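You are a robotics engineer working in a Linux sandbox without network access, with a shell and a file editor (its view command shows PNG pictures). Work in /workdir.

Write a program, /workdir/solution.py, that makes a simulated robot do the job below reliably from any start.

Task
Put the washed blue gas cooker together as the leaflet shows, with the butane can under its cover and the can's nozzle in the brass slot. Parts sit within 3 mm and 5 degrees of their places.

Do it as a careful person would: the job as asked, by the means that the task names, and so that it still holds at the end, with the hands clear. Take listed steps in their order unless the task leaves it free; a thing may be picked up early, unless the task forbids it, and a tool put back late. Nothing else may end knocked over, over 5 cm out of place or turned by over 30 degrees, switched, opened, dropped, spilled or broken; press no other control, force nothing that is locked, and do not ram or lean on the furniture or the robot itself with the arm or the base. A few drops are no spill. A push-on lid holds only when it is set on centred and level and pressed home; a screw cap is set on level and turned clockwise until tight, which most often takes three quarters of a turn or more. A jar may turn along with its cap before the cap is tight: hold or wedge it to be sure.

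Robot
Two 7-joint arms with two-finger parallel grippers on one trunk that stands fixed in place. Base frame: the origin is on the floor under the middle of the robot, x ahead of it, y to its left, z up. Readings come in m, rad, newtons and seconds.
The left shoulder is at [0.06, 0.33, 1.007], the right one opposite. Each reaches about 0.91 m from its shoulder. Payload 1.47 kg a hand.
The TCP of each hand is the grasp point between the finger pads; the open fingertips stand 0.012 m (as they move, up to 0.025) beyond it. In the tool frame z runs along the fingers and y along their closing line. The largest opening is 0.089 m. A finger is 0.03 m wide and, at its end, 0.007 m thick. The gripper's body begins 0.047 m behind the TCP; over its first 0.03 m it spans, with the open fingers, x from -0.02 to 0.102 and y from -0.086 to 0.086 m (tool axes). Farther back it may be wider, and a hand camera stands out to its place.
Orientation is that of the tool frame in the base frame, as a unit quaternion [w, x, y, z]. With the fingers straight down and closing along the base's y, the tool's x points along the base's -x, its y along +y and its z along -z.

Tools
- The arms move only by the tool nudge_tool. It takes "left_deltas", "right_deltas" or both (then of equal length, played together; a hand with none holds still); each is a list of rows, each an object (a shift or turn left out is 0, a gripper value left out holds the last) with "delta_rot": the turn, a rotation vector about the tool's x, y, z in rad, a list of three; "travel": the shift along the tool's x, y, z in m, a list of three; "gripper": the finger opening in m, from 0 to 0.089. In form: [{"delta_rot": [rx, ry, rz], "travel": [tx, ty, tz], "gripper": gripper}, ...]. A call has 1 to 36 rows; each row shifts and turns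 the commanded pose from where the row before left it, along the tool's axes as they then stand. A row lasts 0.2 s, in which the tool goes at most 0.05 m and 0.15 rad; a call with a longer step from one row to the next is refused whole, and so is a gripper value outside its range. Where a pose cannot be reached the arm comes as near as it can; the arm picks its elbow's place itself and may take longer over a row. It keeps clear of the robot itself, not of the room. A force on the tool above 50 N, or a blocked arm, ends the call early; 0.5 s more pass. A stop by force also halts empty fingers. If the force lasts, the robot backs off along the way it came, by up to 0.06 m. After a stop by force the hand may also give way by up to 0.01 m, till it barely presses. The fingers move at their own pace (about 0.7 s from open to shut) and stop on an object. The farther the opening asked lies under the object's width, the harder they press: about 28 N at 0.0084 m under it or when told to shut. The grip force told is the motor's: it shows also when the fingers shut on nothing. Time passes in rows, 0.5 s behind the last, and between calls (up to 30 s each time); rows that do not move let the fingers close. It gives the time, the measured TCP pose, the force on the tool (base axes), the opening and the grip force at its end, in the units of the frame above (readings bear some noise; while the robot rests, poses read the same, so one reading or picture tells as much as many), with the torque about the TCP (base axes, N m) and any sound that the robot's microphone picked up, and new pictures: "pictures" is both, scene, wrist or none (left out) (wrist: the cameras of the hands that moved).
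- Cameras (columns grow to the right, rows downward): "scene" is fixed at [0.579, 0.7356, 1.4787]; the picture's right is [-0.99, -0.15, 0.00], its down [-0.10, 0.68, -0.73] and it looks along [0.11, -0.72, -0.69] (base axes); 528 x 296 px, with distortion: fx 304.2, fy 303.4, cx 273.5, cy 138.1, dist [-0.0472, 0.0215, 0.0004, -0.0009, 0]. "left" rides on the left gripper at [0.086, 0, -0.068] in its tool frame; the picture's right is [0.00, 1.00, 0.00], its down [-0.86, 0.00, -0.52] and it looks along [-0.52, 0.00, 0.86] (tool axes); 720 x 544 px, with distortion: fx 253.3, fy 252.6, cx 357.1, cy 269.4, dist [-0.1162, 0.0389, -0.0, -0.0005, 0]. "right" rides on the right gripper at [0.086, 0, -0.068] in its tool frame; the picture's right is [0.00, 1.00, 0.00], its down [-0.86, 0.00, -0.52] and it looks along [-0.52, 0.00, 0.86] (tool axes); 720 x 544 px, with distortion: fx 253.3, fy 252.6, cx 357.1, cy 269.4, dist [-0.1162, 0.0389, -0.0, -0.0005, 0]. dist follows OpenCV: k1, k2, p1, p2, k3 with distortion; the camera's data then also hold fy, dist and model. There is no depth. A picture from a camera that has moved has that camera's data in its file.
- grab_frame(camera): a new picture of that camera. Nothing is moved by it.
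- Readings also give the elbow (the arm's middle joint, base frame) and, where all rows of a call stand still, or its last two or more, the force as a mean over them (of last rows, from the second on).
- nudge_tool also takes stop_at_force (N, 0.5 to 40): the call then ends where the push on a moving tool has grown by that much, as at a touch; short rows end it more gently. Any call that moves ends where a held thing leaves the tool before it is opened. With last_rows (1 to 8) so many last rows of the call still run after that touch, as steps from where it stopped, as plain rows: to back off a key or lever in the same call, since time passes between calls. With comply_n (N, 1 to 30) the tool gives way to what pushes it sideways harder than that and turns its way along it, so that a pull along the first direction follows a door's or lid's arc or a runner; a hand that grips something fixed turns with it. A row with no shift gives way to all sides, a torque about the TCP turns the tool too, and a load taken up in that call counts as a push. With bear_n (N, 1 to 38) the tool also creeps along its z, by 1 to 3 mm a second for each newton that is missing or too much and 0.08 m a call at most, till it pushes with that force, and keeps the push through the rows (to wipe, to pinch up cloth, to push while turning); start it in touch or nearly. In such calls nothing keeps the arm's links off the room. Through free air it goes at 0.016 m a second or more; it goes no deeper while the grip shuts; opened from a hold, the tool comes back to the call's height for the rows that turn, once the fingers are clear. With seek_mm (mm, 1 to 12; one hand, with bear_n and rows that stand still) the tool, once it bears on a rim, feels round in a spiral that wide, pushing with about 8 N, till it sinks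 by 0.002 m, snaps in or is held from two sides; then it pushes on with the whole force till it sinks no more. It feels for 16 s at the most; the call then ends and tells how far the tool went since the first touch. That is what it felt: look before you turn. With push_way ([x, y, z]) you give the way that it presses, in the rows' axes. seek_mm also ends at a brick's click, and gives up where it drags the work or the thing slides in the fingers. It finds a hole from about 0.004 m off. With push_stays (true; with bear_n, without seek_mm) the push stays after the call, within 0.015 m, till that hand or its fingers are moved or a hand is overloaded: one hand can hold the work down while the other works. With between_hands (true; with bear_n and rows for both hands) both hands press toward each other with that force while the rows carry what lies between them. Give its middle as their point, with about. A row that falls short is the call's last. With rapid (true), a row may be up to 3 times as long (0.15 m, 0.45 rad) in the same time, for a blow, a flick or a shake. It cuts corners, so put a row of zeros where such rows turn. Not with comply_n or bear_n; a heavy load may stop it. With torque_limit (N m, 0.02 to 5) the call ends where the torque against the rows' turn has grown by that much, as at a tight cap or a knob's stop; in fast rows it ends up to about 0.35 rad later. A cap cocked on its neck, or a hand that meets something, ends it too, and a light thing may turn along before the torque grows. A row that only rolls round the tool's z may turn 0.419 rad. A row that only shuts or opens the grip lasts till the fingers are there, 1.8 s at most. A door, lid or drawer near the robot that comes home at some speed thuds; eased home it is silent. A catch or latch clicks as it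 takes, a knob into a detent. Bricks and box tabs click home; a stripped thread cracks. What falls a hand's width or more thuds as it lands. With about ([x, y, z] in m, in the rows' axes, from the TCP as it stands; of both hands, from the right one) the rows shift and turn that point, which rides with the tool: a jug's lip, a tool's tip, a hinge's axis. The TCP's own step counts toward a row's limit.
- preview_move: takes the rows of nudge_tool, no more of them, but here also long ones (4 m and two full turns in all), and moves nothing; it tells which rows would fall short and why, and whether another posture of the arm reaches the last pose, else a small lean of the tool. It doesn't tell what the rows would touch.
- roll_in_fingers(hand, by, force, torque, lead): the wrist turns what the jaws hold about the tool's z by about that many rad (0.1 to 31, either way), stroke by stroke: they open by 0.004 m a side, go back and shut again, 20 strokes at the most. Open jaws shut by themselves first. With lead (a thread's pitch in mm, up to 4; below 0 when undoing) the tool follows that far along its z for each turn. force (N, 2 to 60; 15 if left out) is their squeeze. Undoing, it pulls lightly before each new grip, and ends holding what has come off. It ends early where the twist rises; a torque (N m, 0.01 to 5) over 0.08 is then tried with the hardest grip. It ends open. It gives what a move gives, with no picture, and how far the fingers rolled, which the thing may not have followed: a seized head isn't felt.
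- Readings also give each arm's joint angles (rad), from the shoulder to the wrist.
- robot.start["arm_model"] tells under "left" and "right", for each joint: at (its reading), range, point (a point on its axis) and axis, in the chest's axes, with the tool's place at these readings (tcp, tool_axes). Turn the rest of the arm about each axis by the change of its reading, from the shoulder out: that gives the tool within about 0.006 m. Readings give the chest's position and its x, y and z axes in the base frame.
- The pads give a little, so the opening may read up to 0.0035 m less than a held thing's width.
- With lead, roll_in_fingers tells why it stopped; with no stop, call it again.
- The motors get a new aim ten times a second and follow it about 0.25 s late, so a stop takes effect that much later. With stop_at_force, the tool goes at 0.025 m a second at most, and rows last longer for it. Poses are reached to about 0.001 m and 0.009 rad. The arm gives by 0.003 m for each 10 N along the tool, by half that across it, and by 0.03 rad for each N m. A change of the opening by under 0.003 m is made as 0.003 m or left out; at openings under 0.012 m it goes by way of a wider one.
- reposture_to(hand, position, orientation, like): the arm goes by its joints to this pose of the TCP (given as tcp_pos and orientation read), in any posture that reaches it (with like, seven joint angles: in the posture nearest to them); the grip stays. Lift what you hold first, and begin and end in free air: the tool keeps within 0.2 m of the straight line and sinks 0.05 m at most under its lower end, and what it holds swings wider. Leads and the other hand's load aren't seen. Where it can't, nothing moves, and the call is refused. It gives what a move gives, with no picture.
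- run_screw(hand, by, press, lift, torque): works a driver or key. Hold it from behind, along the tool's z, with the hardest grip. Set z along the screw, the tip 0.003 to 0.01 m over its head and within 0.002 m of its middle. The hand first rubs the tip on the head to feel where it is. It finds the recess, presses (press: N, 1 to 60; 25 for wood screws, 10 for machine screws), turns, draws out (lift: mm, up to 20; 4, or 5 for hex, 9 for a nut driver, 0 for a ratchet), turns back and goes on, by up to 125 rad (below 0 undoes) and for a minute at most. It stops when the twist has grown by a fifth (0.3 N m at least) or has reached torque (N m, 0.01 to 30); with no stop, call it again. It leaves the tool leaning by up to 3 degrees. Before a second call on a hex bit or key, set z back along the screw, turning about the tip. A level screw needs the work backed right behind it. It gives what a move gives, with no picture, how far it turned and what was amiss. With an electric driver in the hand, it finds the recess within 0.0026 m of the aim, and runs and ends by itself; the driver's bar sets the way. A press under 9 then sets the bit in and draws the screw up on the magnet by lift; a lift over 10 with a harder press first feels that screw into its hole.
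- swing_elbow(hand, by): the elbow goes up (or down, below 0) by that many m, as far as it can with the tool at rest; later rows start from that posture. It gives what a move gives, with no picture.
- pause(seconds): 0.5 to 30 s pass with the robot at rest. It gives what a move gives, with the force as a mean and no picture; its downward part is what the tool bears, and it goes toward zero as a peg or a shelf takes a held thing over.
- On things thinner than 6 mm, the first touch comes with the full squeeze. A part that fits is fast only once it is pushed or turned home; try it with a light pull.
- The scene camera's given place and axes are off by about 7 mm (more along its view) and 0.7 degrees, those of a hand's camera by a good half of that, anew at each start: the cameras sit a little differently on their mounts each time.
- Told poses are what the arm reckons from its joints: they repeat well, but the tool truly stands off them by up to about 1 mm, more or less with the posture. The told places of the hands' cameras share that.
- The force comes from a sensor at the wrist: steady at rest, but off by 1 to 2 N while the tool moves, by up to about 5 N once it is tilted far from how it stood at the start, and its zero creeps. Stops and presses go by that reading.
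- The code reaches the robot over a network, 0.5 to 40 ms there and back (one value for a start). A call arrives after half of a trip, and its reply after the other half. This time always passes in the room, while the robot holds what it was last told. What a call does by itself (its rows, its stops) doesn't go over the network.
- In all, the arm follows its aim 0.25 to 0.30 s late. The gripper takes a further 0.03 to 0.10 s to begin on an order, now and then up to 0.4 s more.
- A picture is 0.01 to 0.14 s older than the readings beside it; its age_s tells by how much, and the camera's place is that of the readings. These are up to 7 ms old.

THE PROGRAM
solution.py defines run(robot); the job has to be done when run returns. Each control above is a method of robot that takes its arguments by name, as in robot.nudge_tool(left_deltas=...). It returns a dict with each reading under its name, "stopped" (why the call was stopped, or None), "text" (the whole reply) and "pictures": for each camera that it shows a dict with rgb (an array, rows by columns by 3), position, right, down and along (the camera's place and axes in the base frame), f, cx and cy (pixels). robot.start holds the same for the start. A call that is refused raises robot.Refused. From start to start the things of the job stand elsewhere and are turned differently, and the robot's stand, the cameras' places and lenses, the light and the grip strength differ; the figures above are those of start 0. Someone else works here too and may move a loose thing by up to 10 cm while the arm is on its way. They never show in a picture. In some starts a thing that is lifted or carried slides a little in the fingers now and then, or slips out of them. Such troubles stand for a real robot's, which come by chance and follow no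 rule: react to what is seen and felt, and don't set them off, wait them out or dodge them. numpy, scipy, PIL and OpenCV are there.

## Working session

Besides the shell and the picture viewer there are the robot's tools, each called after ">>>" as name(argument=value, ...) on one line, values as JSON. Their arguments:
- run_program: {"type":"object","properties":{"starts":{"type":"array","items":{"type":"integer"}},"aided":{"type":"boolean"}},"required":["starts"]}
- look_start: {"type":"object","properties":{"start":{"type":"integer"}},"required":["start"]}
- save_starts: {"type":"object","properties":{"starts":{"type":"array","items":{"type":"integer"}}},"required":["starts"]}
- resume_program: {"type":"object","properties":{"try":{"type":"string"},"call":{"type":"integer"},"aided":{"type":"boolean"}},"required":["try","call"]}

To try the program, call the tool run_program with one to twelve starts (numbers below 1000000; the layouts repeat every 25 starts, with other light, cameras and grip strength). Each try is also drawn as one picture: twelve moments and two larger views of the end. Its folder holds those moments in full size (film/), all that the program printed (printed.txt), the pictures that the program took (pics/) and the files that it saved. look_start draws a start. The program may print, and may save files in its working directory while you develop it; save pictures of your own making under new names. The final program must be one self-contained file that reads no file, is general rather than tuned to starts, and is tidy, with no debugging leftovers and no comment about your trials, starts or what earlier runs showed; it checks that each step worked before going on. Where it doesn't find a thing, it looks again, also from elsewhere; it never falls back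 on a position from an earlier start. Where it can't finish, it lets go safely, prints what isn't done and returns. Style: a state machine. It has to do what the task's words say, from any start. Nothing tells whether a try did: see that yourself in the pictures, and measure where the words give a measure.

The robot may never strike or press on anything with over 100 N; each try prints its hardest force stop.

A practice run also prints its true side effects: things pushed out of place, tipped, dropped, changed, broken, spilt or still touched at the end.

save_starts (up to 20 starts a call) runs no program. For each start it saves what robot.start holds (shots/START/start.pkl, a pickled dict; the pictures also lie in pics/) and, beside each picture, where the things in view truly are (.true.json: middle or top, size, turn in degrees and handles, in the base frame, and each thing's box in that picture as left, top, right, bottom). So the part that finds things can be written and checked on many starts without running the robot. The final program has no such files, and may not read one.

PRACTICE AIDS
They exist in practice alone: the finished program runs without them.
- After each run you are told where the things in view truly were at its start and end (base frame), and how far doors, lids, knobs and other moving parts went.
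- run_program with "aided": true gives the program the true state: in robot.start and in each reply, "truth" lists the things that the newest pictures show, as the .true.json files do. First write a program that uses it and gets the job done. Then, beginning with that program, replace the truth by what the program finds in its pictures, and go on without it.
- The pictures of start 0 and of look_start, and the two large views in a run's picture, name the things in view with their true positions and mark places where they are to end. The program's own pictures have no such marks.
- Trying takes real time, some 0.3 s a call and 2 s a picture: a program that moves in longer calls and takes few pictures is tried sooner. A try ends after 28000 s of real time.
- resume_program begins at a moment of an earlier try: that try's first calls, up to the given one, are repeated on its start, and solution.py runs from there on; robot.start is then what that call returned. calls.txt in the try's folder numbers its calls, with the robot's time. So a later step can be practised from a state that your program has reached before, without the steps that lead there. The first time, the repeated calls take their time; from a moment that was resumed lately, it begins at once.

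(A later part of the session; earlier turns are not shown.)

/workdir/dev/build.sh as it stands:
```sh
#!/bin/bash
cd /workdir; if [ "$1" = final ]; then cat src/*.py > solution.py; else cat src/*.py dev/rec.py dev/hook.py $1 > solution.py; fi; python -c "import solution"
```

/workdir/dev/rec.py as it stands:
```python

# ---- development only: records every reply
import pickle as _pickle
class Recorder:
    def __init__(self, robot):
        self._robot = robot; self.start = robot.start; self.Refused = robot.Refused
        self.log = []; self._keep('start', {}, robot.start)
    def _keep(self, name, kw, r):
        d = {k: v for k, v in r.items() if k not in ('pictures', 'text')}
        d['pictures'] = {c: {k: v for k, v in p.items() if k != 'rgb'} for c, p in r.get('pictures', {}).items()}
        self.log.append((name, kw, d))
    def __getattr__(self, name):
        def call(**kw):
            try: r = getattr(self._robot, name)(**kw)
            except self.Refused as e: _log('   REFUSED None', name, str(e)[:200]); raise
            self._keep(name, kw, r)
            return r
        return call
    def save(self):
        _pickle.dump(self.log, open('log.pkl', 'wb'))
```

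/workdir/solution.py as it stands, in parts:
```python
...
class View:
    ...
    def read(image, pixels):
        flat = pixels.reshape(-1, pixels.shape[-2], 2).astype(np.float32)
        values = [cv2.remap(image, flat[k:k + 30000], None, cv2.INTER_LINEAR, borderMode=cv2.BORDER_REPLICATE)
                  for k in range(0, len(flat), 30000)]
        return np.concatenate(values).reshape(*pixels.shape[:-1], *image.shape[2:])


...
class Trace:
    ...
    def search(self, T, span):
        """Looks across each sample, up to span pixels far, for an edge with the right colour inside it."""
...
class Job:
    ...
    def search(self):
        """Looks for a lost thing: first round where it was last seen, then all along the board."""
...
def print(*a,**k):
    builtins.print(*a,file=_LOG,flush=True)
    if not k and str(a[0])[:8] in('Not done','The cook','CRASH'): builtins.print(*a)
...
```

```bash
cd /workdir && cat src/h_arm.py src/b_kin.py
```

```text
# ------------------------------------------------------------------------------------------------ motion

FREE_STEP, LOADED_STEP, NEAR_STEP, TOUCH_STEP = 0.04, 0.025, 0.005, 0.0015


class Setback(Exception):
    """A step did not go as it should."""


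class NoWay(Setback):
    """There is no clear path to a pose."""


class Slip(Setback):
    """The held part has left the hand."""


class Arm:
    """One arm.  Its moves are relative, so it keeps an estimate of the pose that the motors aim at.
    glare is the share of its camera's latest pictures that was burnt out."""

    def __init__(self, robot, hand):
        self.robot, self.hand, self.reply = robot, hand, robot.start
        self.aim, self.lens, self.glare = self.pose, Lens(), 0.0
        self.side = 1 if hand == "left" else -1
        self.parking = pose([0.33, self.side * 0.47, 1.1], rot(Z * (math.pi - self.side * 0.5)) @ FINGERS_DOWN)

    @property
    def pose(self):
        return told_pose(self.reply, self.hand)

    @property
    def parked(self):
        return gap(self.pose, self.parking)[0] < 0.03

    @property
    def joints(self):
        return np.array(self.reply[self.hand + "_joint angles"])

    @property
    def opening(self):
        return float(np.clip(self.reply[self.hand + "_opening"], 0, WIDE_OPEN))

    @property
    def force(self):
        return np.array(self.reply.get(self.hand + "_mean force", self.reply[self.hand + "_force"]))

    def rows(self, path):
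        steps = [inverse(a) @ b for a, b in zip([self.aim, *path], path)]
        return [{"travel": step[:3, 3].tolist(), "delta_rot": rotvec(step[:3, :3]).tolist()} for step in steps]

    def nudge(self, rows, goal, **options):
        """Plays rows that lead to the goal.  Returns why the arm did not get there, or None."""
        self.reply = self.robot.nudge_tool(**{self.hand + "_deltas": rows}, **options)
        distance, angle = gap(self.pose, goal)
        stopped = self.reply["stopped"] or ("the arm fell short" if distance > 12 * MM or angle > 4 * DEG else None)
        self.aim = self.pose if stopped or distance > 2.5 * MM else nudged(goal, 0.25 * offset_from(self.pose, goal))
        if stopped and "left the tool" in stopped:
            raise Slip("the part has left the hand")
        return stopped

    def rest(self, **options):
        self.nudge([{"travel": [0.0, 0.0, 0.0]}] * 2, self.aim, **options)

    def can_follow(self, path):
        rows = self.rows(path[::-math.ceil(len(path) / 36)][::-1])
        return not self.robot.preview_move(**{self.hand + "_deltas": rows}).get(self.hand + " hand would fall short")

    def follow(self, corners, step, **options):
        """Moves along straight lines through the poses.  Returns why the arm stopped early, or None."""
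        path = [T for a, b in zip([self.aim, *corners], corners) for T in line(a, b, step)]
        for k in range(0, len(path), 36):
            piece = path[k:k + 36]
            stopped = self.nudge(self.rows(piece), piece[-1], **options)
            if stopped:
                return stopped
        return None

    def move(self, corners, step, **options):
        """Like follow, for moves that must not stop early."""
        stopped = self.follow(corners, step, **options)
        if stopped:
            raise Setback(stopped)

    def set_fingers(self, opening):
        self.nudge([{"gripper": float(opening)}], self.aim)
        self.rest()

    def reposture(self, goal, joints):
        """Goes by the joints, or stays where it is if the robot finds no way."""
        x, y, z, w = Rotation.from_matrix(goal[:3, :3]).as_quat()
        with contextlib.suppress(self.robot.Refused):
            self.reply = self.robot.reposture_to(hand=self.hand, position=goal[:3, 3].tolist(),
                                                 orientation=[w, x, y, z], like=joints.tolist())
            self.aim = self.pose

    def look(self):
        self.rest(pictures="wrist")
        view = View(self.reply["pictures"][self.hand], self.opening, self.lens)
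        self.glare += 0.3 * (view.burnt.mean() - self.glare)
        return view

# -------------------------------------------------------------------------------------------- kinematics


class Chain:
    """One arm's joints, with forward and inverse kinematics for many poses at a time."""

    def __init__(self, start, hand):
        model = start["arm_model"][hand]
        chest = pose(start["chest position"], np.array(start["chest axes"]).T)
        self.zero = np.array(model["at"])
        self.low, self.high = np.array(model["range"]).T
        self.axes = unit(np.array(model["axis"]) @ chest[:3, :3].T)
        self.points = apply(chest, model["point"])
        self.tool = pose(apply(chest, model["tcp"]), told_pose(start, hand)[:3, :3])
        self.shoulder = self.points[0]
        self.skews = np.array([np.cross(np.eye(3), a) for a in self.axes])

    def forward(self, q):
        """Tool rotations and positions, and each joint's axis and point, for rows of joint angles."""
        R, t = np.tile(np.eye(3), (len(q), 1, 1)), np.zeros((len(q), 3))
        axes, points = [], []
        for j, K in enumerate(self.skews):
            axes.append(R @ self.axes[j])
            points.append(R @ self.points[j] + t)
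            d = (q[:, j] - self.zero[j])[:, None, None]
            R = R @ (np.eye(3) + np.sin(d) * K + (1 - np.cos(d)) * (K @ K))
            t = points[-1] - R @ self.points[j]
        return R @ self.tool[:3, :3], R @ self.tool[:3, 3] + t, np.stack(axes, 1), np.stack(points, 1)

    def solve(self, targets, seeds, rounds=40, settle=0.25):
        """Postures near the seeds, by damped least squares, and their strain (infinite where the pose is missed).
        The spare joint settles toward an upright elbow."""
        q = np.clip(np.broadcast_to(seeds, (len(targets), 7)), self.low, self.high)
        low, high = self.low + 0.04, self.high - 0.04
        high[3] = 2.75
        for k in range(rounds + 1):
            R, p, axes, points = self.forward(q)
            error = np.hstack([targets[:, :3, 3] - p, 0.2 * rotvec(targets[:, :3, :3] @ R.transpose(0, 2, 1))])
            if k == rounds:
                break
            J = np.concatenate([np.cross(axes, p[:, None] - points), 0.2 * axes], 2).transpose(0, 2, 1)
            damping = 1e-5 + 0.05 * (error ** 2).sum(1)[:, None, None]
            Jinv = np.linalg.solve(J @ J.transpose(0, 2, 1) + damping * np.eye(6), J).transpose(0, 2, 1)
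            wish = 3 * (np.maximum(low + 0.3 - q, 0) - np.maximum(q - high + 0.3, 0))
            wish[:, 2] -= 0.7 * q[:, 2]
            wish *= settle if k < rounds - 5 else 0
            step = wish + (Jinv @ (error[:, :, None] - J @ wish[:, :, None]))[:, :, 0]
            step /= np.maximum(1, np.abs(step).max(1, keepdims=True) / 0.4)
            q = np.clip(q + step, low, high)
        return q, np.where(np.linalg.norm(error, axis=1) < 0.5 * MM, self.strain(q), np.inf)

    def strain(self, q):
        """How awkward postures are: near a joint's end, stretched out, folded up, low at the elbow, or twisted."""
        points = self.forward(q)[3]
        room = np.minimum(q - self.low, self.high - q)
        return (np.maximum(0.35 - room, 0).sum(1) * 4 + np.maximum(1.1 - q[:, 3], 0) ** 2 * 12
                + np.maximum(q[:, 3] - 2.55, 0) * 4 + np.maximum(0.25 - np.abs(q[:, 5]), 0) * 2
                + np.maximum(self.shoulder[2] + 0.05 - points[:, 3, 2], 0) * 10
                + 0.1 * np.abs(q[:, 2]) + np.maximum(np.abs(q[:, 2]) - 1.2, 0) * 3
                + np.maximum(np.abs(q[:, 4]) - 1.3, 0) * 0.4)

    def postures(self, targets):
        """The least strained posture for each pose, and its strain (infinite where out of reach)."""
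        targets = np.asarray(targets)
        way = targets[:, :3, 3] - self.shoulder
        seeds = np.tile([0.0, 0.3, 0.0, 1.6, 0.0, 1.3, 0.0], (len(targets), 1))
        straight = self.forward(seeds[:1])[1][0] - self.shoulder
        seeds[:, 0] = wrap(np.arctan2(way[:, 1], way[:, 0]) - math.atan2(straight[1], straight[0])) * self.axes[0, 2]
        R, _, axes, _ = self.forward(seeds)
        local = R.transpose(0, 2, 1) @ targets[:, :3, :3]
        roll = np.arctan2(local[:, 1, 0] - local[:, 0, 1], local[:, 0, 0] + local[:, 1, 1])
        seeds[:, 6] = roll * np.sign((axes[:, 6] * R[:, :, 2]).sum(1))
        q, strain = self.solve(targets, seeds)
        unwound, flipped = seeds.copy(), q.copy()
        unwound[:, 6] -= np.sign(seeds[:, 6]) * 2 * math.pi
        flipped[:, 4:] = wrap(q[:, 4:] * [1, -1, 1] + [math.pi, 0, math.pi])
        for other, promising in ((unwound, np.abs(seeds[:, 6]) > 2.2), (flipped, np.abs(q[:, 4]) > 1.3)):
            index = np.flatnonzero(promising)
            if len(index):
                other_q, other_strain = self.solve(targets[index], other[index])
                better = other_strain < strain[index]
                q[index[better]], strain[index[better]] = other_q[better], other_strain[better]
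        return q, strain

    def easiest(self, target):
        return self.postures([target])[0][0]

    def trail(self, joints, paths):
        """The postures in which paths of equal length end, and the worst strain along each.
        As in the robot's straight moves, the joints turn as little as they can."""
        worst = np.zeros(len(paths))
        for poses in np.swapaxes(paths, 0, 1):
            joints, strain = self.solve(poses, joints, rounds=6, settle=0)
            worst = np.maximum(worst, strain)
        return joints, worst


def told_pose(reply, hand):
    w, x, y, z = reply[hand + "_orientation"]
    return pose(reply[hand + "_tcp_pos"], Rotation.from_quat([x, y, z, w]).as_matrix())
```

```bash
cd /workdir && awk 'length>120' src/*.py; dev/build.sh final && python -m pyflakes solution.py 2>&1 | head; python - <<'E'
import ast,re,collections
s=open('solution.py').read()
t=ast.parse(s)
names=collections.Counter(re.findall(r'[A-Za-z_][A-Za-z_0-9]*',s))
defs=[n.name for n in ast.walk(t) if isinstance(n,(ast.FunctionDef,ast.ClassDef))]
for n in t.body:
    if isinstance(n,ast.Assign):
        for x in ast.walk(n.targets[0]):
            if isinstance(x,ast.Name): defs.append(x.id)
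print([d for d in defs if names[d]<2])
print([l for l in s.splitlines() if re.search(r'\b(open\(|truth|pickle|debug|start \d|TODO|trial)',l)])
E
sed -n 1,40p solution.py
```

```text
python3.13: No module named pyflakes
['survey', 'approach', 'lift', 'locate', 'insert', 'inspect', 'put_aside', 'recover', 'review', 'give_up']
[]
"""Assembles the blue gas cooker as its leaflet shows.

The hand cameras find each part by fitting an edge model of it to their pictures.  A planner picks a hand
and a grasp that suit both the place where the part lies and its seat on the cooker.  A state machine
takes the parts through look, grasp, carry, align, seat, release and check, in the leaflet's order.
All lengths are in metres, angles in radians, and poses are 4 x 4 matrices in the base frame.
"""
import collections
import contextlib
import copy
import enum
import functools
import itertools
import math

import cv2
import numpy as np
from scipy import ndimage
from scipy.spatial.transform import Rotation

# ---------------------------------------------------------------------------------------------- geometry

X, Y, Z = np.eye(3)
MM = 0.001
DEG = math.pi / 180


def unit(v):
    v = np.asarray(v, float)
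    return v / np.maximum(np.linalg.norm(v, axis=-1, keepdims=True), 1e-12)


def rot(vector):
    """The rotation matrix of a rotation vector."""
    return Rotation.from_rotvec(vector).as_matrix()


def rotvec(matrix):
    return Rotation.from_matrix(matrix).as_rotvec()
```

>>> run_program(starts=[2024,2025,2026,2027,2028,2029,2030,2031,2032,2033,2034,2035])

```text
start 2024: the program ran to its end; ended at 632 s after 369 calls; force stops 0; side effects: none; picture: runs/032_start2024/film.png
truly, at the start (base frame, m): blue cooker body middle [0.651, -0.06, 0.793], turned -90.0 degrees; round drip pan middle [0.735, 0.175, 0.76], turned -90.0 degrees; black pan support middle [0.73, -0.295, 0.78], turned -90.0 degrees; silver burner cup middle [0.501, 0.193, 0.764], turned 140.0 degrees; brass flame ring middle [0.532, 0.356, 0.76], turned 82.0 degrees; black burner cap middle [0.637, 0.34, 0.759], turned 23.0 degrees; green butane can middle [0.562, -0.279, 0.82], turned -49.0 degrees; blue can cover middle [0.531, -0.437, 0.794], turned 8.0 degrees
truly, at the end (base frame, m): blue cooker body middle [0.651, -0.06, 0.793], turned -90.0 degrees; round drip pan middle [0.66, -0.017, 0.826], turned -106.0 degrees; black pan support middle [0.66, -0.017, 0.849], turned -90.0 degrees; silver burner cup middle [0.66, -0.018, 0.833], turned 101.0 degrees; brass flame ring middle [0.659, -0.017, 0.847], turned 169.0 degrees; black burner cap middle [0.659, -0.017, 0.857], turned 113.0 degrees; blue can cover middle [0.659, -0.148, 0.82], turned 90.0 degrees
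The drip pan is in place.
Setback in CARRY: the part has left the hand.
The silver cup is in place.
Setback in LIFT: the part has left the hand.
The brass ring is in place.
The black cap is in place.
The pan support is in place.
The butane can is in place.
The can cover is in place.
The cooker is put together.

start 2025: the program ran to its end; ended at 422 s after 240 calls; force stops 0; side effects: none; picture: runs/032_start2025/film.png
truly, at the start (base frame, m): blue cooker body middle [0.69, -0.009, 0.793], turned -91.0 degrees; round drip pan middle [0.779, 0.223, 0.76], turned -91.0 degrees; black pan support middle [0.763, -0.246, 0.78], turned -91.0 degrees; silver burner cup middle [0.53, 0.054, 0.76], turned 78.0 degrees; brass flame ring middle [0.729, 0.388, 0.76], turned 160.0 degrees; black burner cap middle [0.644, 0.36, 0.759], turned 81.0 degrees; green butane can middle [0.631, -0.209, 0.82], turned 39.0 degrees; blue can cover middle [0.633, -0.368, 0.794], turned 84.0 degrees
truly, at the end (base frame, m): blue cooker body middle [0.69, -0.009, 0.793], turned -91.0 degrees; round drip pan middle [0.701, 0.032, 0.826], turned -112.0 degrees; black pan support middle [0.701, 0.033, 0.849], turned -91.0 degrees; silver burner cup middle [0.7, 0.032, 0.833], turned 32.0 degrees; brass flame ring middle [0.7, 0.032, 0.847], turned 129.0 degrees; black burner cap middle [0.7, 0.032, 0.857], turned -176.0 degrees; blue can cover middle [0.697, -0.098, 0.82], turned -91.0 degrees
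The drip pan is in place.
The silver cup is in place.
The brass ring is in place.
The black cap is in place.
The pan support is in place.
The butane can is in place.
The can cover is in place.
The cooker is put together.

start 2026: the program ran to its end; ended at 548 s after 311 calls; force stops 0; side effects: none; picture: runs/032_start2026/film.png
truly, at the start (base frame, m): blue cooker body middle [0.739, 0.117, 0.793], turned 2.0 degrees; round drip pan middle [0.785, 0.325, 0.76], turned -90.0 degrees; black pan support middle [0.754, -0.119, 0.78], turned -81.0 degrees; silver burner cup middle [0.53, 0.398, 0.761], turned -80.0 degrees; brass flame ring middle [0.71, 0.511, 0.76], turned 140.0 degrees; black burner cap middle [0.594, 0.546, 0.75], turned 154.0 degrees; green butane can middle [0.584, -0.117, 0.82], turned 101.0 degrees; blue can cover middle [0.721, -0.316, 0.794], turned 162.0 degrees
truly, at the end (base frame, m): blue cooker body middle [0.672, 0.118, 0.793], turned 6.0 degrees; round drip pan middle [0.629, 0.122, 0.826], turned -123.0 degrees; black pan support middle [0.628, 0.122, 0.849], turned 6.0 degrees; silver burner cup middle [0.629, 0.122, 0.833], turned 137.0 degrees; brass flame ring middle [0.629, 0.122, 0.847], turned 103.0 degrees; black burner cap middle [0.629, 0.122, 0.857], turned 98.0 degrees; blue can cover middle [0.758, 0.135, 0.82], turned -174.0 degrees
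The drip pan is in place.
The silver cup is in place.
The brass ring is in place.
The black cap is in place.
The pan support is in place.
The butane can is in place.
The can cover is in place.
The cooker is put together.

start 2027: the program ran to its end; ended at 466 s after 261 calls; force stops 0; side effects: none; picture: runs/032_start2027/film.png
truly, at the start (base frame, m): blue cooker body middle [0.552, -0.058, 0.793], turned -6.0 degrees; round drip pan middle [0.662, 0.179, 0.76], turned -77.0 degrees; black pan support middle [0.68, -0.295, 0.78], turned -90.0 degrees; silver burner cup middle [0.451, 0.155, 0.764], turned -57.0 degrees; brass flame ring middle [0.603, 0.335, 0.76], turned -176.0 degrees; black burner cap middle [0.513, 0.245, 0.759], turned -57.0 degrees; green butane can middle [0.507, -0.305, 0.82], turned 13.0 degrees; blue can cover middle [0.603, -0.465, 0.794], turned 3.0 degrees; yellow prep board middle [0.61, -0.06, 0.746], turned -90.0 degrees
truly, at the end (base frame, m): blue cooker body middle [0.553, -0.057, 0.793], turned -6.0 degrees; round drip pan middle [0.513, -0.044, 0.826], turned -109.0 degrees; black pan support middle [0.512, -0.045, 0.849], turned -96.0 degrees; silver burner cup middle [0.512, -0.044, 0.833], turned -78.0 degrees; brass flame ring middle [0.512, -0.044, 0.847], turned 143.0 degrees; black burner cap middle [0.512, -0.044, 0.857], turned -94.0 degrees; blue can cover middle [0.642, -0.057, 0.82], turned -6.0 degrees
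The drip pan is in place.
The silver cup is in place.
The brass ring is in place.
The black cap is in place.
The pan support is in place.
The butane can is in place.
The can cover is in place.
The cooker is put together.

start 2028: the program ran to its end; ended at 426 s after 251 calls; force stops 0; side effects: none; picture: runs/032_start2028/film.png
truly, at the start (base frame, m): blue cooker body middle [0.593, -0.021, 0.793], turned -91.0 degrees; round drip pan middle [0.68, 0.213, 0.76], turned -91.0 degrees; black pan support middle [0.67, -0.257, 0.78], turned -91.0 degrees; silver burner cup middle [0.449, 0.167, 0.764], turned 79.0 degrees; brass flame ring middle [0.533, 0.317, 0.76], turned 89.0 degrees; black burner cap middle [0.524, 0.431, 0.754], turned -127.0 degrees; green butane can middle [0.452, -0.246, 0.82], turned 77.0 degrees; blue can cover middle [0.578, -0.391, 0.794], turned -91.0 degrees; yellow prep board middle [0.602, -0.021, 0.746], turned -91.0 degrees
truly, at the end (base frame, m): blue cooker body middle [0.593, -0.021, 0.793], turned -91.0 degrees; round drip pan middle [0.603, 0.021, 0.826], turned -110.0 degrees; black pan support middle [0.602, 0.021, 0.849], turned -91.0 degrees; silver burner cup middle [0.603, 0.021, 0.833], turned 75.0 degrees; brass flame ring middle [0.603, 0.02, 0.847], turned 66.0 degrees; black burner cap middle [0.603, 0.02, 0.857], turned 162.0 degrees; green butane can middle [0.599, -0.11, 0.81], turned -91.0 degrees; blue can cover middle [0.601, -0.11, 0.82], turned -90.0 degrees
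The drip pan is in place.
The silver cup is in place.
The brass ring is in place.
The black cap is in place.
The pan support is in place.
The butane can is in place.
The can cover is in place.
The cooker is put together.

start 2029: the program ran to its end; ended at 713 s after 367 calls; force stops 0; side effects: none; picture: runs/032_start2029/film.png
truly, at the start (base frame, m): blue cooker body middle [0.679, 0.008, 0.793], turned 88.0 degrees; round drip pan middle [0.785, 0.225, 0.76], turned -90.0 degrees; black pan support middle [0.78, -0.245, 0.78], turned -90.0 degrees; silver burner cup middle [0.553, 0.358, 0.764], turned -176.0 degrees; brass flame ring middle [0.661, 0.264, 0.76], turned -87.0 degrees; black burner cap middle [0.653, 0.383, 0.759], turned 30.0 degrees; green butane can middle [0.665, -0.187, 0.82], turned 12.0 degrees; blue can cover middle [0.69, -0.42, 0.794], turned 150.0 degrees
truly, at the end (base frame, m): blue cooker body middle [0.679, 0.008, 0.793], turned 88.0 degrees; round drip pan middle [0.668, -0.034, 0.826], turned -110.0 degrees; black pan support middle [0.669, -0.033, 0.849], turned -92.0 degrees; silver burner cup middle [0.668, -0.034, 0.833], turned -77.0 degrees; brass flame ring middle [0.668, -0.034, 0.847], turned -112.0 degrees; black burner cap middle [0.669, -0.034, 0.857], turned -6.0 degrees; green butane can middle [0.676, 0.095, 0.81], turned -92.0 degrees; blue can cover middle [0.674, 0.095, 0.82], turned 88.0 degrees
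The drip pan is in place.
The silver cup is in place.
The brass ring is in place.
The black cap is in place.
The pan support is in place.
The butane can is in place.
The can cover is in place.
The cooker is put together.

start 2030: the program ran to its end; ended at 441 s after 249 calls; force stops 0; side effects: none; picture: runs/032_start2030/film.png
truly, at the start (base frame, m): blue cooker body middle [0.651, -0.11, 0.793], turned -90.0 degrees; round drip pan middle [0.735, 0.125, 0.76], turned -90.0 degrees; black pan support middle [0.742, -0.343, 0.78], turned 81.0 degrees; silver burner cup middle [0.503, -0.081, 0.764], turned 83.0 degrees; brass flame ring middle [0.538, 0.154, 0.76], turned -102.0 degrees; black burner cap middle [0.719, 0.27, 0.759], turned -65.0 degrees; green butane can middle [0.503, -0.165, 0.82], turned -9.0 degrees; blue can cover middle [0.567, -0.46, 0.794], turned -142.0 degrees
truly, at the end (base frame, m): blue cooker body middle [0.651, -0.11, 0.793], turned -90.0 degrees; round drip pan middle [0.659, -0.068, 0.826], turned -90.0 degrees; black pan support middle [0.66, -0.067, 0.849], turned 90.0 degrees; silver burner cup middle [0.66, -0.068, 0.833], turned 71.0 degrees; brass flame ring middle [0.659, -0.068, 0.847], turned -147.0 degrees; black burner cap middle [0.659, -0.068, 0.857], turned -89.0 degrees; green butane can middle [0.654, -0.197, 0.81], turned -90.0 degrees; blue can cover middle [0.66, -0.198, 0.82], turned -90.0 degrees
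The drip pan is in place.
The silver cup is in place.
The brass ring is in place.
The black cap is in place.
The pan support is in place.
The butane can is in place.
The can cover is in place.
The cooker is put together.

start 2031: the program ran to its end; ended at 551 s after 310 calls; force stops 0; side effects: none; picture: runs/032_start2031/film.png
truly, at the start (base frame, m): blue cooker body middle [0.675, 0.03, 0.793], turned 1.0 degrees; round drip pan middle [0.768, 0.287, 0.76], turned -91.0 degrees; black pan support middle [0.754, -0.183, 0.78], turned -91.0 degrees; silver burner cup middle [0.555, 0.247, 0.764], turned 84.0 degrees; brass flame ring middle [0.653, 0.348, 0.76], turned 75.0 degrees; black burner cap middle [0.607, 0.44, 0.759], turned -16.0 degrees; green butane can middle [0.579, -0.175, 0.82], turned 146.0 degrees; blue can cover middle [0.758, -0.352, 0.794], turned -109.0 degrees
truly, at the end (base frame, m): blue cooker body middle [0.675, 0.03, 0.793], turned 1.0 degrees; round drip pan middle [0.633, 0.038, 0.826], turned -122.0 degrees; black pan support middle [0.632, 0.038, 0.849], turned -89.0 degrees; silver burner cup middle [0.633, 0.038, 0.833], turned 79.0 degrees; brass flame ring middle [0.632, 0.038, 0.847], turned 41.0 degrees; black burner cap middle [0.632, 0.039, 0.857], turned -52.0 degrees; blue can cover middle [0.764, 0.04, 0.82], turned -179.0 degrees
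The drip pan is in place.
The silver cup is in place.
The brass ring is in place.
The black cap is in place.
The pan support is in place.
The butane can is in place.
The can cover is in place.
The cooker is put together.

start 2032: the program ran to its end; ended at 690 s after 383 calls; force stops 0; side effects: none; picture: runs/032_start2032/film.png
truly, at the start (base frame, m): blue cooker body middle [0.601, -0.01, 0.793], turned -90.0 degrees; round drip pan middle [0.652, 0.22, 0.76], turned 104.0 degrees; black pan support middle [0.68, -0.245, 0.78], turned -90.0 degrees; silver burner cup middle [0.429, 0.157, 0.761], turned -102.0 degrees; brass flame ring middle [0.623, 0.392, 0.76], turned 106.0 degrees; black burner cap middle [0.537, 0.421, 0.759], turned 117.0 degrees; green butane can middle [0.531, -0.227, 0.82], turned -41.0 degrees; blue can cover middle [0.501, -0.394, 0.794], turned 92.0 degrees; yellow prep board middle [0.61, -0.01, 0.746], turned -90.0 degrees
truly, at the end (base frame, m): blue cooker body middle [0.669, -0.022, 0.793], turned -101.0 degrees; round drip pan middle [0.687, 0.017, 0.826], turned 49.0 degrees; black pan support middle [0.686, 0.018, 0.849], turned -12.0 degrees; silver burner cup middle [0.687, 0.017, 0.833], turned 142.0 degrees; brass flame ring middle [0.688, 0.017, 0.847], turned -173.0 degrees; black burner cap middle [0.688, 0.018, 0.857], turned 54.0 degrees; green butane can middle [0.656, -0.11, 0.81], turned -102.0 degrees; blue can cover middle [0.661, -0.11, 0.82], turned 79.0 degrees
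Setback in LIFT: the part has left the hand.
The drip pan is in place.
The silver cup is in place.
The brass ring is in place.
Setback in LIFT: the part has left the hand.
The black cap is in place.
The pan support is in place.
The butane can is in place.
Setback in CARRY: the part has left the hand.
The can cover is in place.
The cooker is put together.

start 2033: the program ran to its end; ended at 427 s after 243 calls; force stops 0; side effects: none; picture: runs/032_start2033/film.png
truly, at the start (base frame, m): blue cooker body middle [0.651, -0.06, 0.793], turned -90.0 degrees; round drip pan middle [0.735, 0.175, 0.76], turned -90.0 degrees; black pan support middle [0.73, -0.295, 0.78], turned -90.0 degrees; silver burner cup middle [0.575, 0.12, 0.764], turned -90.0 degrees; brass flame ring middle [0.55, 0.218, 0.76], turned 143.0 degrees; black burner cap middle [0.548, 0.333, 0.759], turned -62.0 degrees; green butane can middle [0.566, -0.24, 0.82], turned -172.0 degrees; blue can cover middle [0.716, -0.463, 0.794], turned -113.0 degrees; yellow prep board middle [0.66, -0.06, 0.746], turned -90.0 degrees
truly, at the end (base frame, m): blue cooker body middle [0.651, -0.06, 0.793], turned -90.0 degrees; round drip pan middle [0.659, -0.018, 0.826], turned -111.0 degrees; black pan support middle [0.66, -0.018, 0.849], turned -90.0 degrees; silver burner cup middle [0.66, -0.018, 0.833], turned -99.0 degrees; brass flame ring middle [0.659, -0.018, 0.847], turned 115.0 degrees; black burner cap middle [0.659, -0.018, 0.857], turned 151.0 degrees; blue can cover middle [0.66, -0.147, 0.82], turned -90.0 degrees
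The drip pan is in place.
The silver cup is in place.
The brass ring is in place.
The black cap is in place.
The pan support is in place.
The butane can is in place.
The can cover is in place.
The cooker is put together.

start 2034: the program ran to its end; ended at 761 s after 408 calls; force stops 0; side effects: none; picture: runs/032_start2034/film.png
truly, at the start (base frame, m): blue cooker body middle [0.629, -0.068, 0.793], turned 22.0 degrees; round drip pan middle [0.735, 0.175, 0.76], turned -90.0 degrees; black pan support middle [0.73, -0.295, 0.78], turned -90.0 degrees; silver burner cup middle [0.53, 0.206, 0.764], turned -166.0 degrees; brass flame ring middle [0.53, 0.395, 0.755], turned 150.0 degrees; black burner cap middle [0.643, 0.313, 0.759], turned -4.0 degrees; green butane can middle [0.522, -0.268, 0.82], turned -78.0 degrees; blue can cover middle [0.686, -0.468, 0.794], turned 75.0 degrees; yellow prep board middle [0.66, -0.06, 0.746], turned -90.0 degrees
truly, at the end (base frame, m): blue cooker body middle [0.629, -0.068, 0.793], turned 22.0 degrees; round drip pan middle [0.587, -0.076, 0.826], turned -119.0 degrees; black pan support middle [0.588, -0.076, 0.849], turned -68.0 degrees; silver burner cup middle [0.587, -0.076, 0.833], turned -170.0 degrees; brass flame ring middle [0.587, -0.076, 0.847], turned 79.0 degrees; black burner cap middle [0.587, -0.076, 0.857], turned -52.0 degrees; blue can cover middle [0.707, -0.028, 0.82], turned 22.0 degrees
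The drip pan is in place.
Setback in CARRY: the part has left the hand.
The silver cup is in place.
The brass ring is in place.
The black cap is in place.
The pan support is in place.
The butane can is in place.
Setback in LIFT: the part has left the hand.
Setback in CARRY: the part has left the hand.
The can cover is in place.
The cooker is put together.

start 2035: the program ran to its end; ended at 581 s after 323 calls; force stops 0; side effects: none; picture: runs/032_start2035/film.png
truly, at the start (base frame, m): blue cooker body middle [0.647, 0.004, 0.793], turned -91.0 degrees; round drip pan middle [0.734, 0.238, 0.76], turned -91.0 degrees; black pan support middle [0.722, -0.232, 0.78], turned -91.0 degrees; silver burner cup middle [0.491, 0.378, 0.76], turned 169.0 degrees; brass flame ring middle [0.541, 0.286, 0.76], turned 37.0 degrees; black burner cap middle [0.607, 0.431, 0.759], turned 34.0 degrees; green butane can middle [0.527, -0.201, 0.82], turned -55.0 degrees; blue can cover middle [0.673, -0.404, 0.794], turned 147.0 degrees; yellow prep board middle [0.656, 0.004, 0.746], turned -91.0 degrees
truly, at the end (base frame, m): blue cooker body middle [0.647, 0.004, 0.793], turned -91.0 degrees; round drip pan middle [0.656, 0.045, 0.826], turned -105.0 degrees; black pan support middle [0.657, 0.045, 0.849], turned -1.0 degrees; silver burner cup middle [0.656, 0.045, 0.833], turned 6.0 degrees; brass flame ring middle [0.656, 0.045, 0.847], turned 11.0 degrees; black burner cap middle [0.656, 0.045, 0.857], turned 1.0 degrees; blue can cover middle [0.654, -0.084, 0.82], turned -91.0 degrees
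The drip pan is in place.
The silver cup is in place.
The brass ring is in place.
The black cap is in place.
The pan support is in place.
The butane can is in place.
The can cover is in place.
The cooker is put together.
```

```bash
cd /workdir && ls runs/032_start2032 runs/032_start2032/film && head -c 1500 runs/032_start2032/calls.txt; ls runs/032_start2032/pics | wc -l
```

```text
runs/032_start2032:
calls.txt
film
film.png
pics
printed.txt
solution.py

runs/032_start2032/film:
00_0s.png
01_29s.png
02_84s.png
03_107s.png
04_150s.png
05_191s.png
06_241s.png
07_298s.png
08_374s.png
09_464s.png
10_574s.png
11_690s.png
1 2.5 s reposture_to
2 6.4 s reposture_to
3 7.4 s nudge_tool
4 9.1 s reposture_to
5 10.1 s nudge_tool
6 13.4 s reposture_to
7 14.4 s nudge_tool
8 18.1 s reposture_to
9 20.6 s reposture_to
10 21.5 s nudge_tool
11 24.0 s reposture_to
12 25.0 s nudge_tool
13 29.1 s reposture_to
14 30.1 s nudge_tool
15 33.7 s reposture_to
16 66.9 s reposture_to
17 66.9 s preview_move
18 69.3 s nudge_tool
19 70.2 s nudge_tool
20 71.9 s nudge_tool
21 72.8 s nudge_tool
22 75.6 s nudge_tool
23 77.9 s nudge_tool
24 78.9 s nudge_tool
25 80.1 s nudge_tool
26 81.0 s nudge_tool
27 83.7 s nudge_tool
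28 84.6 s nudge_tool
29 85.6 s nudge_tool
30 87.9 s nudge_tool
31 89.2 s nudge_tool
32 90.2 s nudge_tool
33 91.2 s nudge_tool
34 91.4 s preview_move
35 93.9 s nudge_tool
36 94.9 s nudge_tool
37 95.0 s preview_move
38 97.1 s nudge_tool
39 98.0 s nudge_tool
40 98.2 s preview_move
41 100.3 s nudge_tool
42 104.2 s reposture_to
43 104.2 s preview_move
44 107.1 s nudge_tool
45 108.1 s nudge_tool
46 124.6 s preview_move
47 127.2 s nudge_tool
48 131.0 s reposture_to
49 131.0 s preview_move
50 133.4 s nudge_tool
51 134.3 s nudge_tool
52 140.2 s preview_move
53 141.5 s nudge_tool
54 142.5 s nudge_tool
55 144.0 s nudge_tool
56 145.0 s nudge_tool
57 147.5 s nudge_tool
58 149.9 s nudge_tool
59 150.8 s nudge_tool
60 151.8 s nudge_tool
61 152.8 s nudge_tool
62 155.1 s nudge_tool
63 156.1 s nudge_tool
64 156.7 s preview_move
65 157.7 s nudge_tool
66 160.0 s nudge_tool
67 161.0 s nudge_tool
68 161.6 s preview_move
69 165.3 s nu156
```

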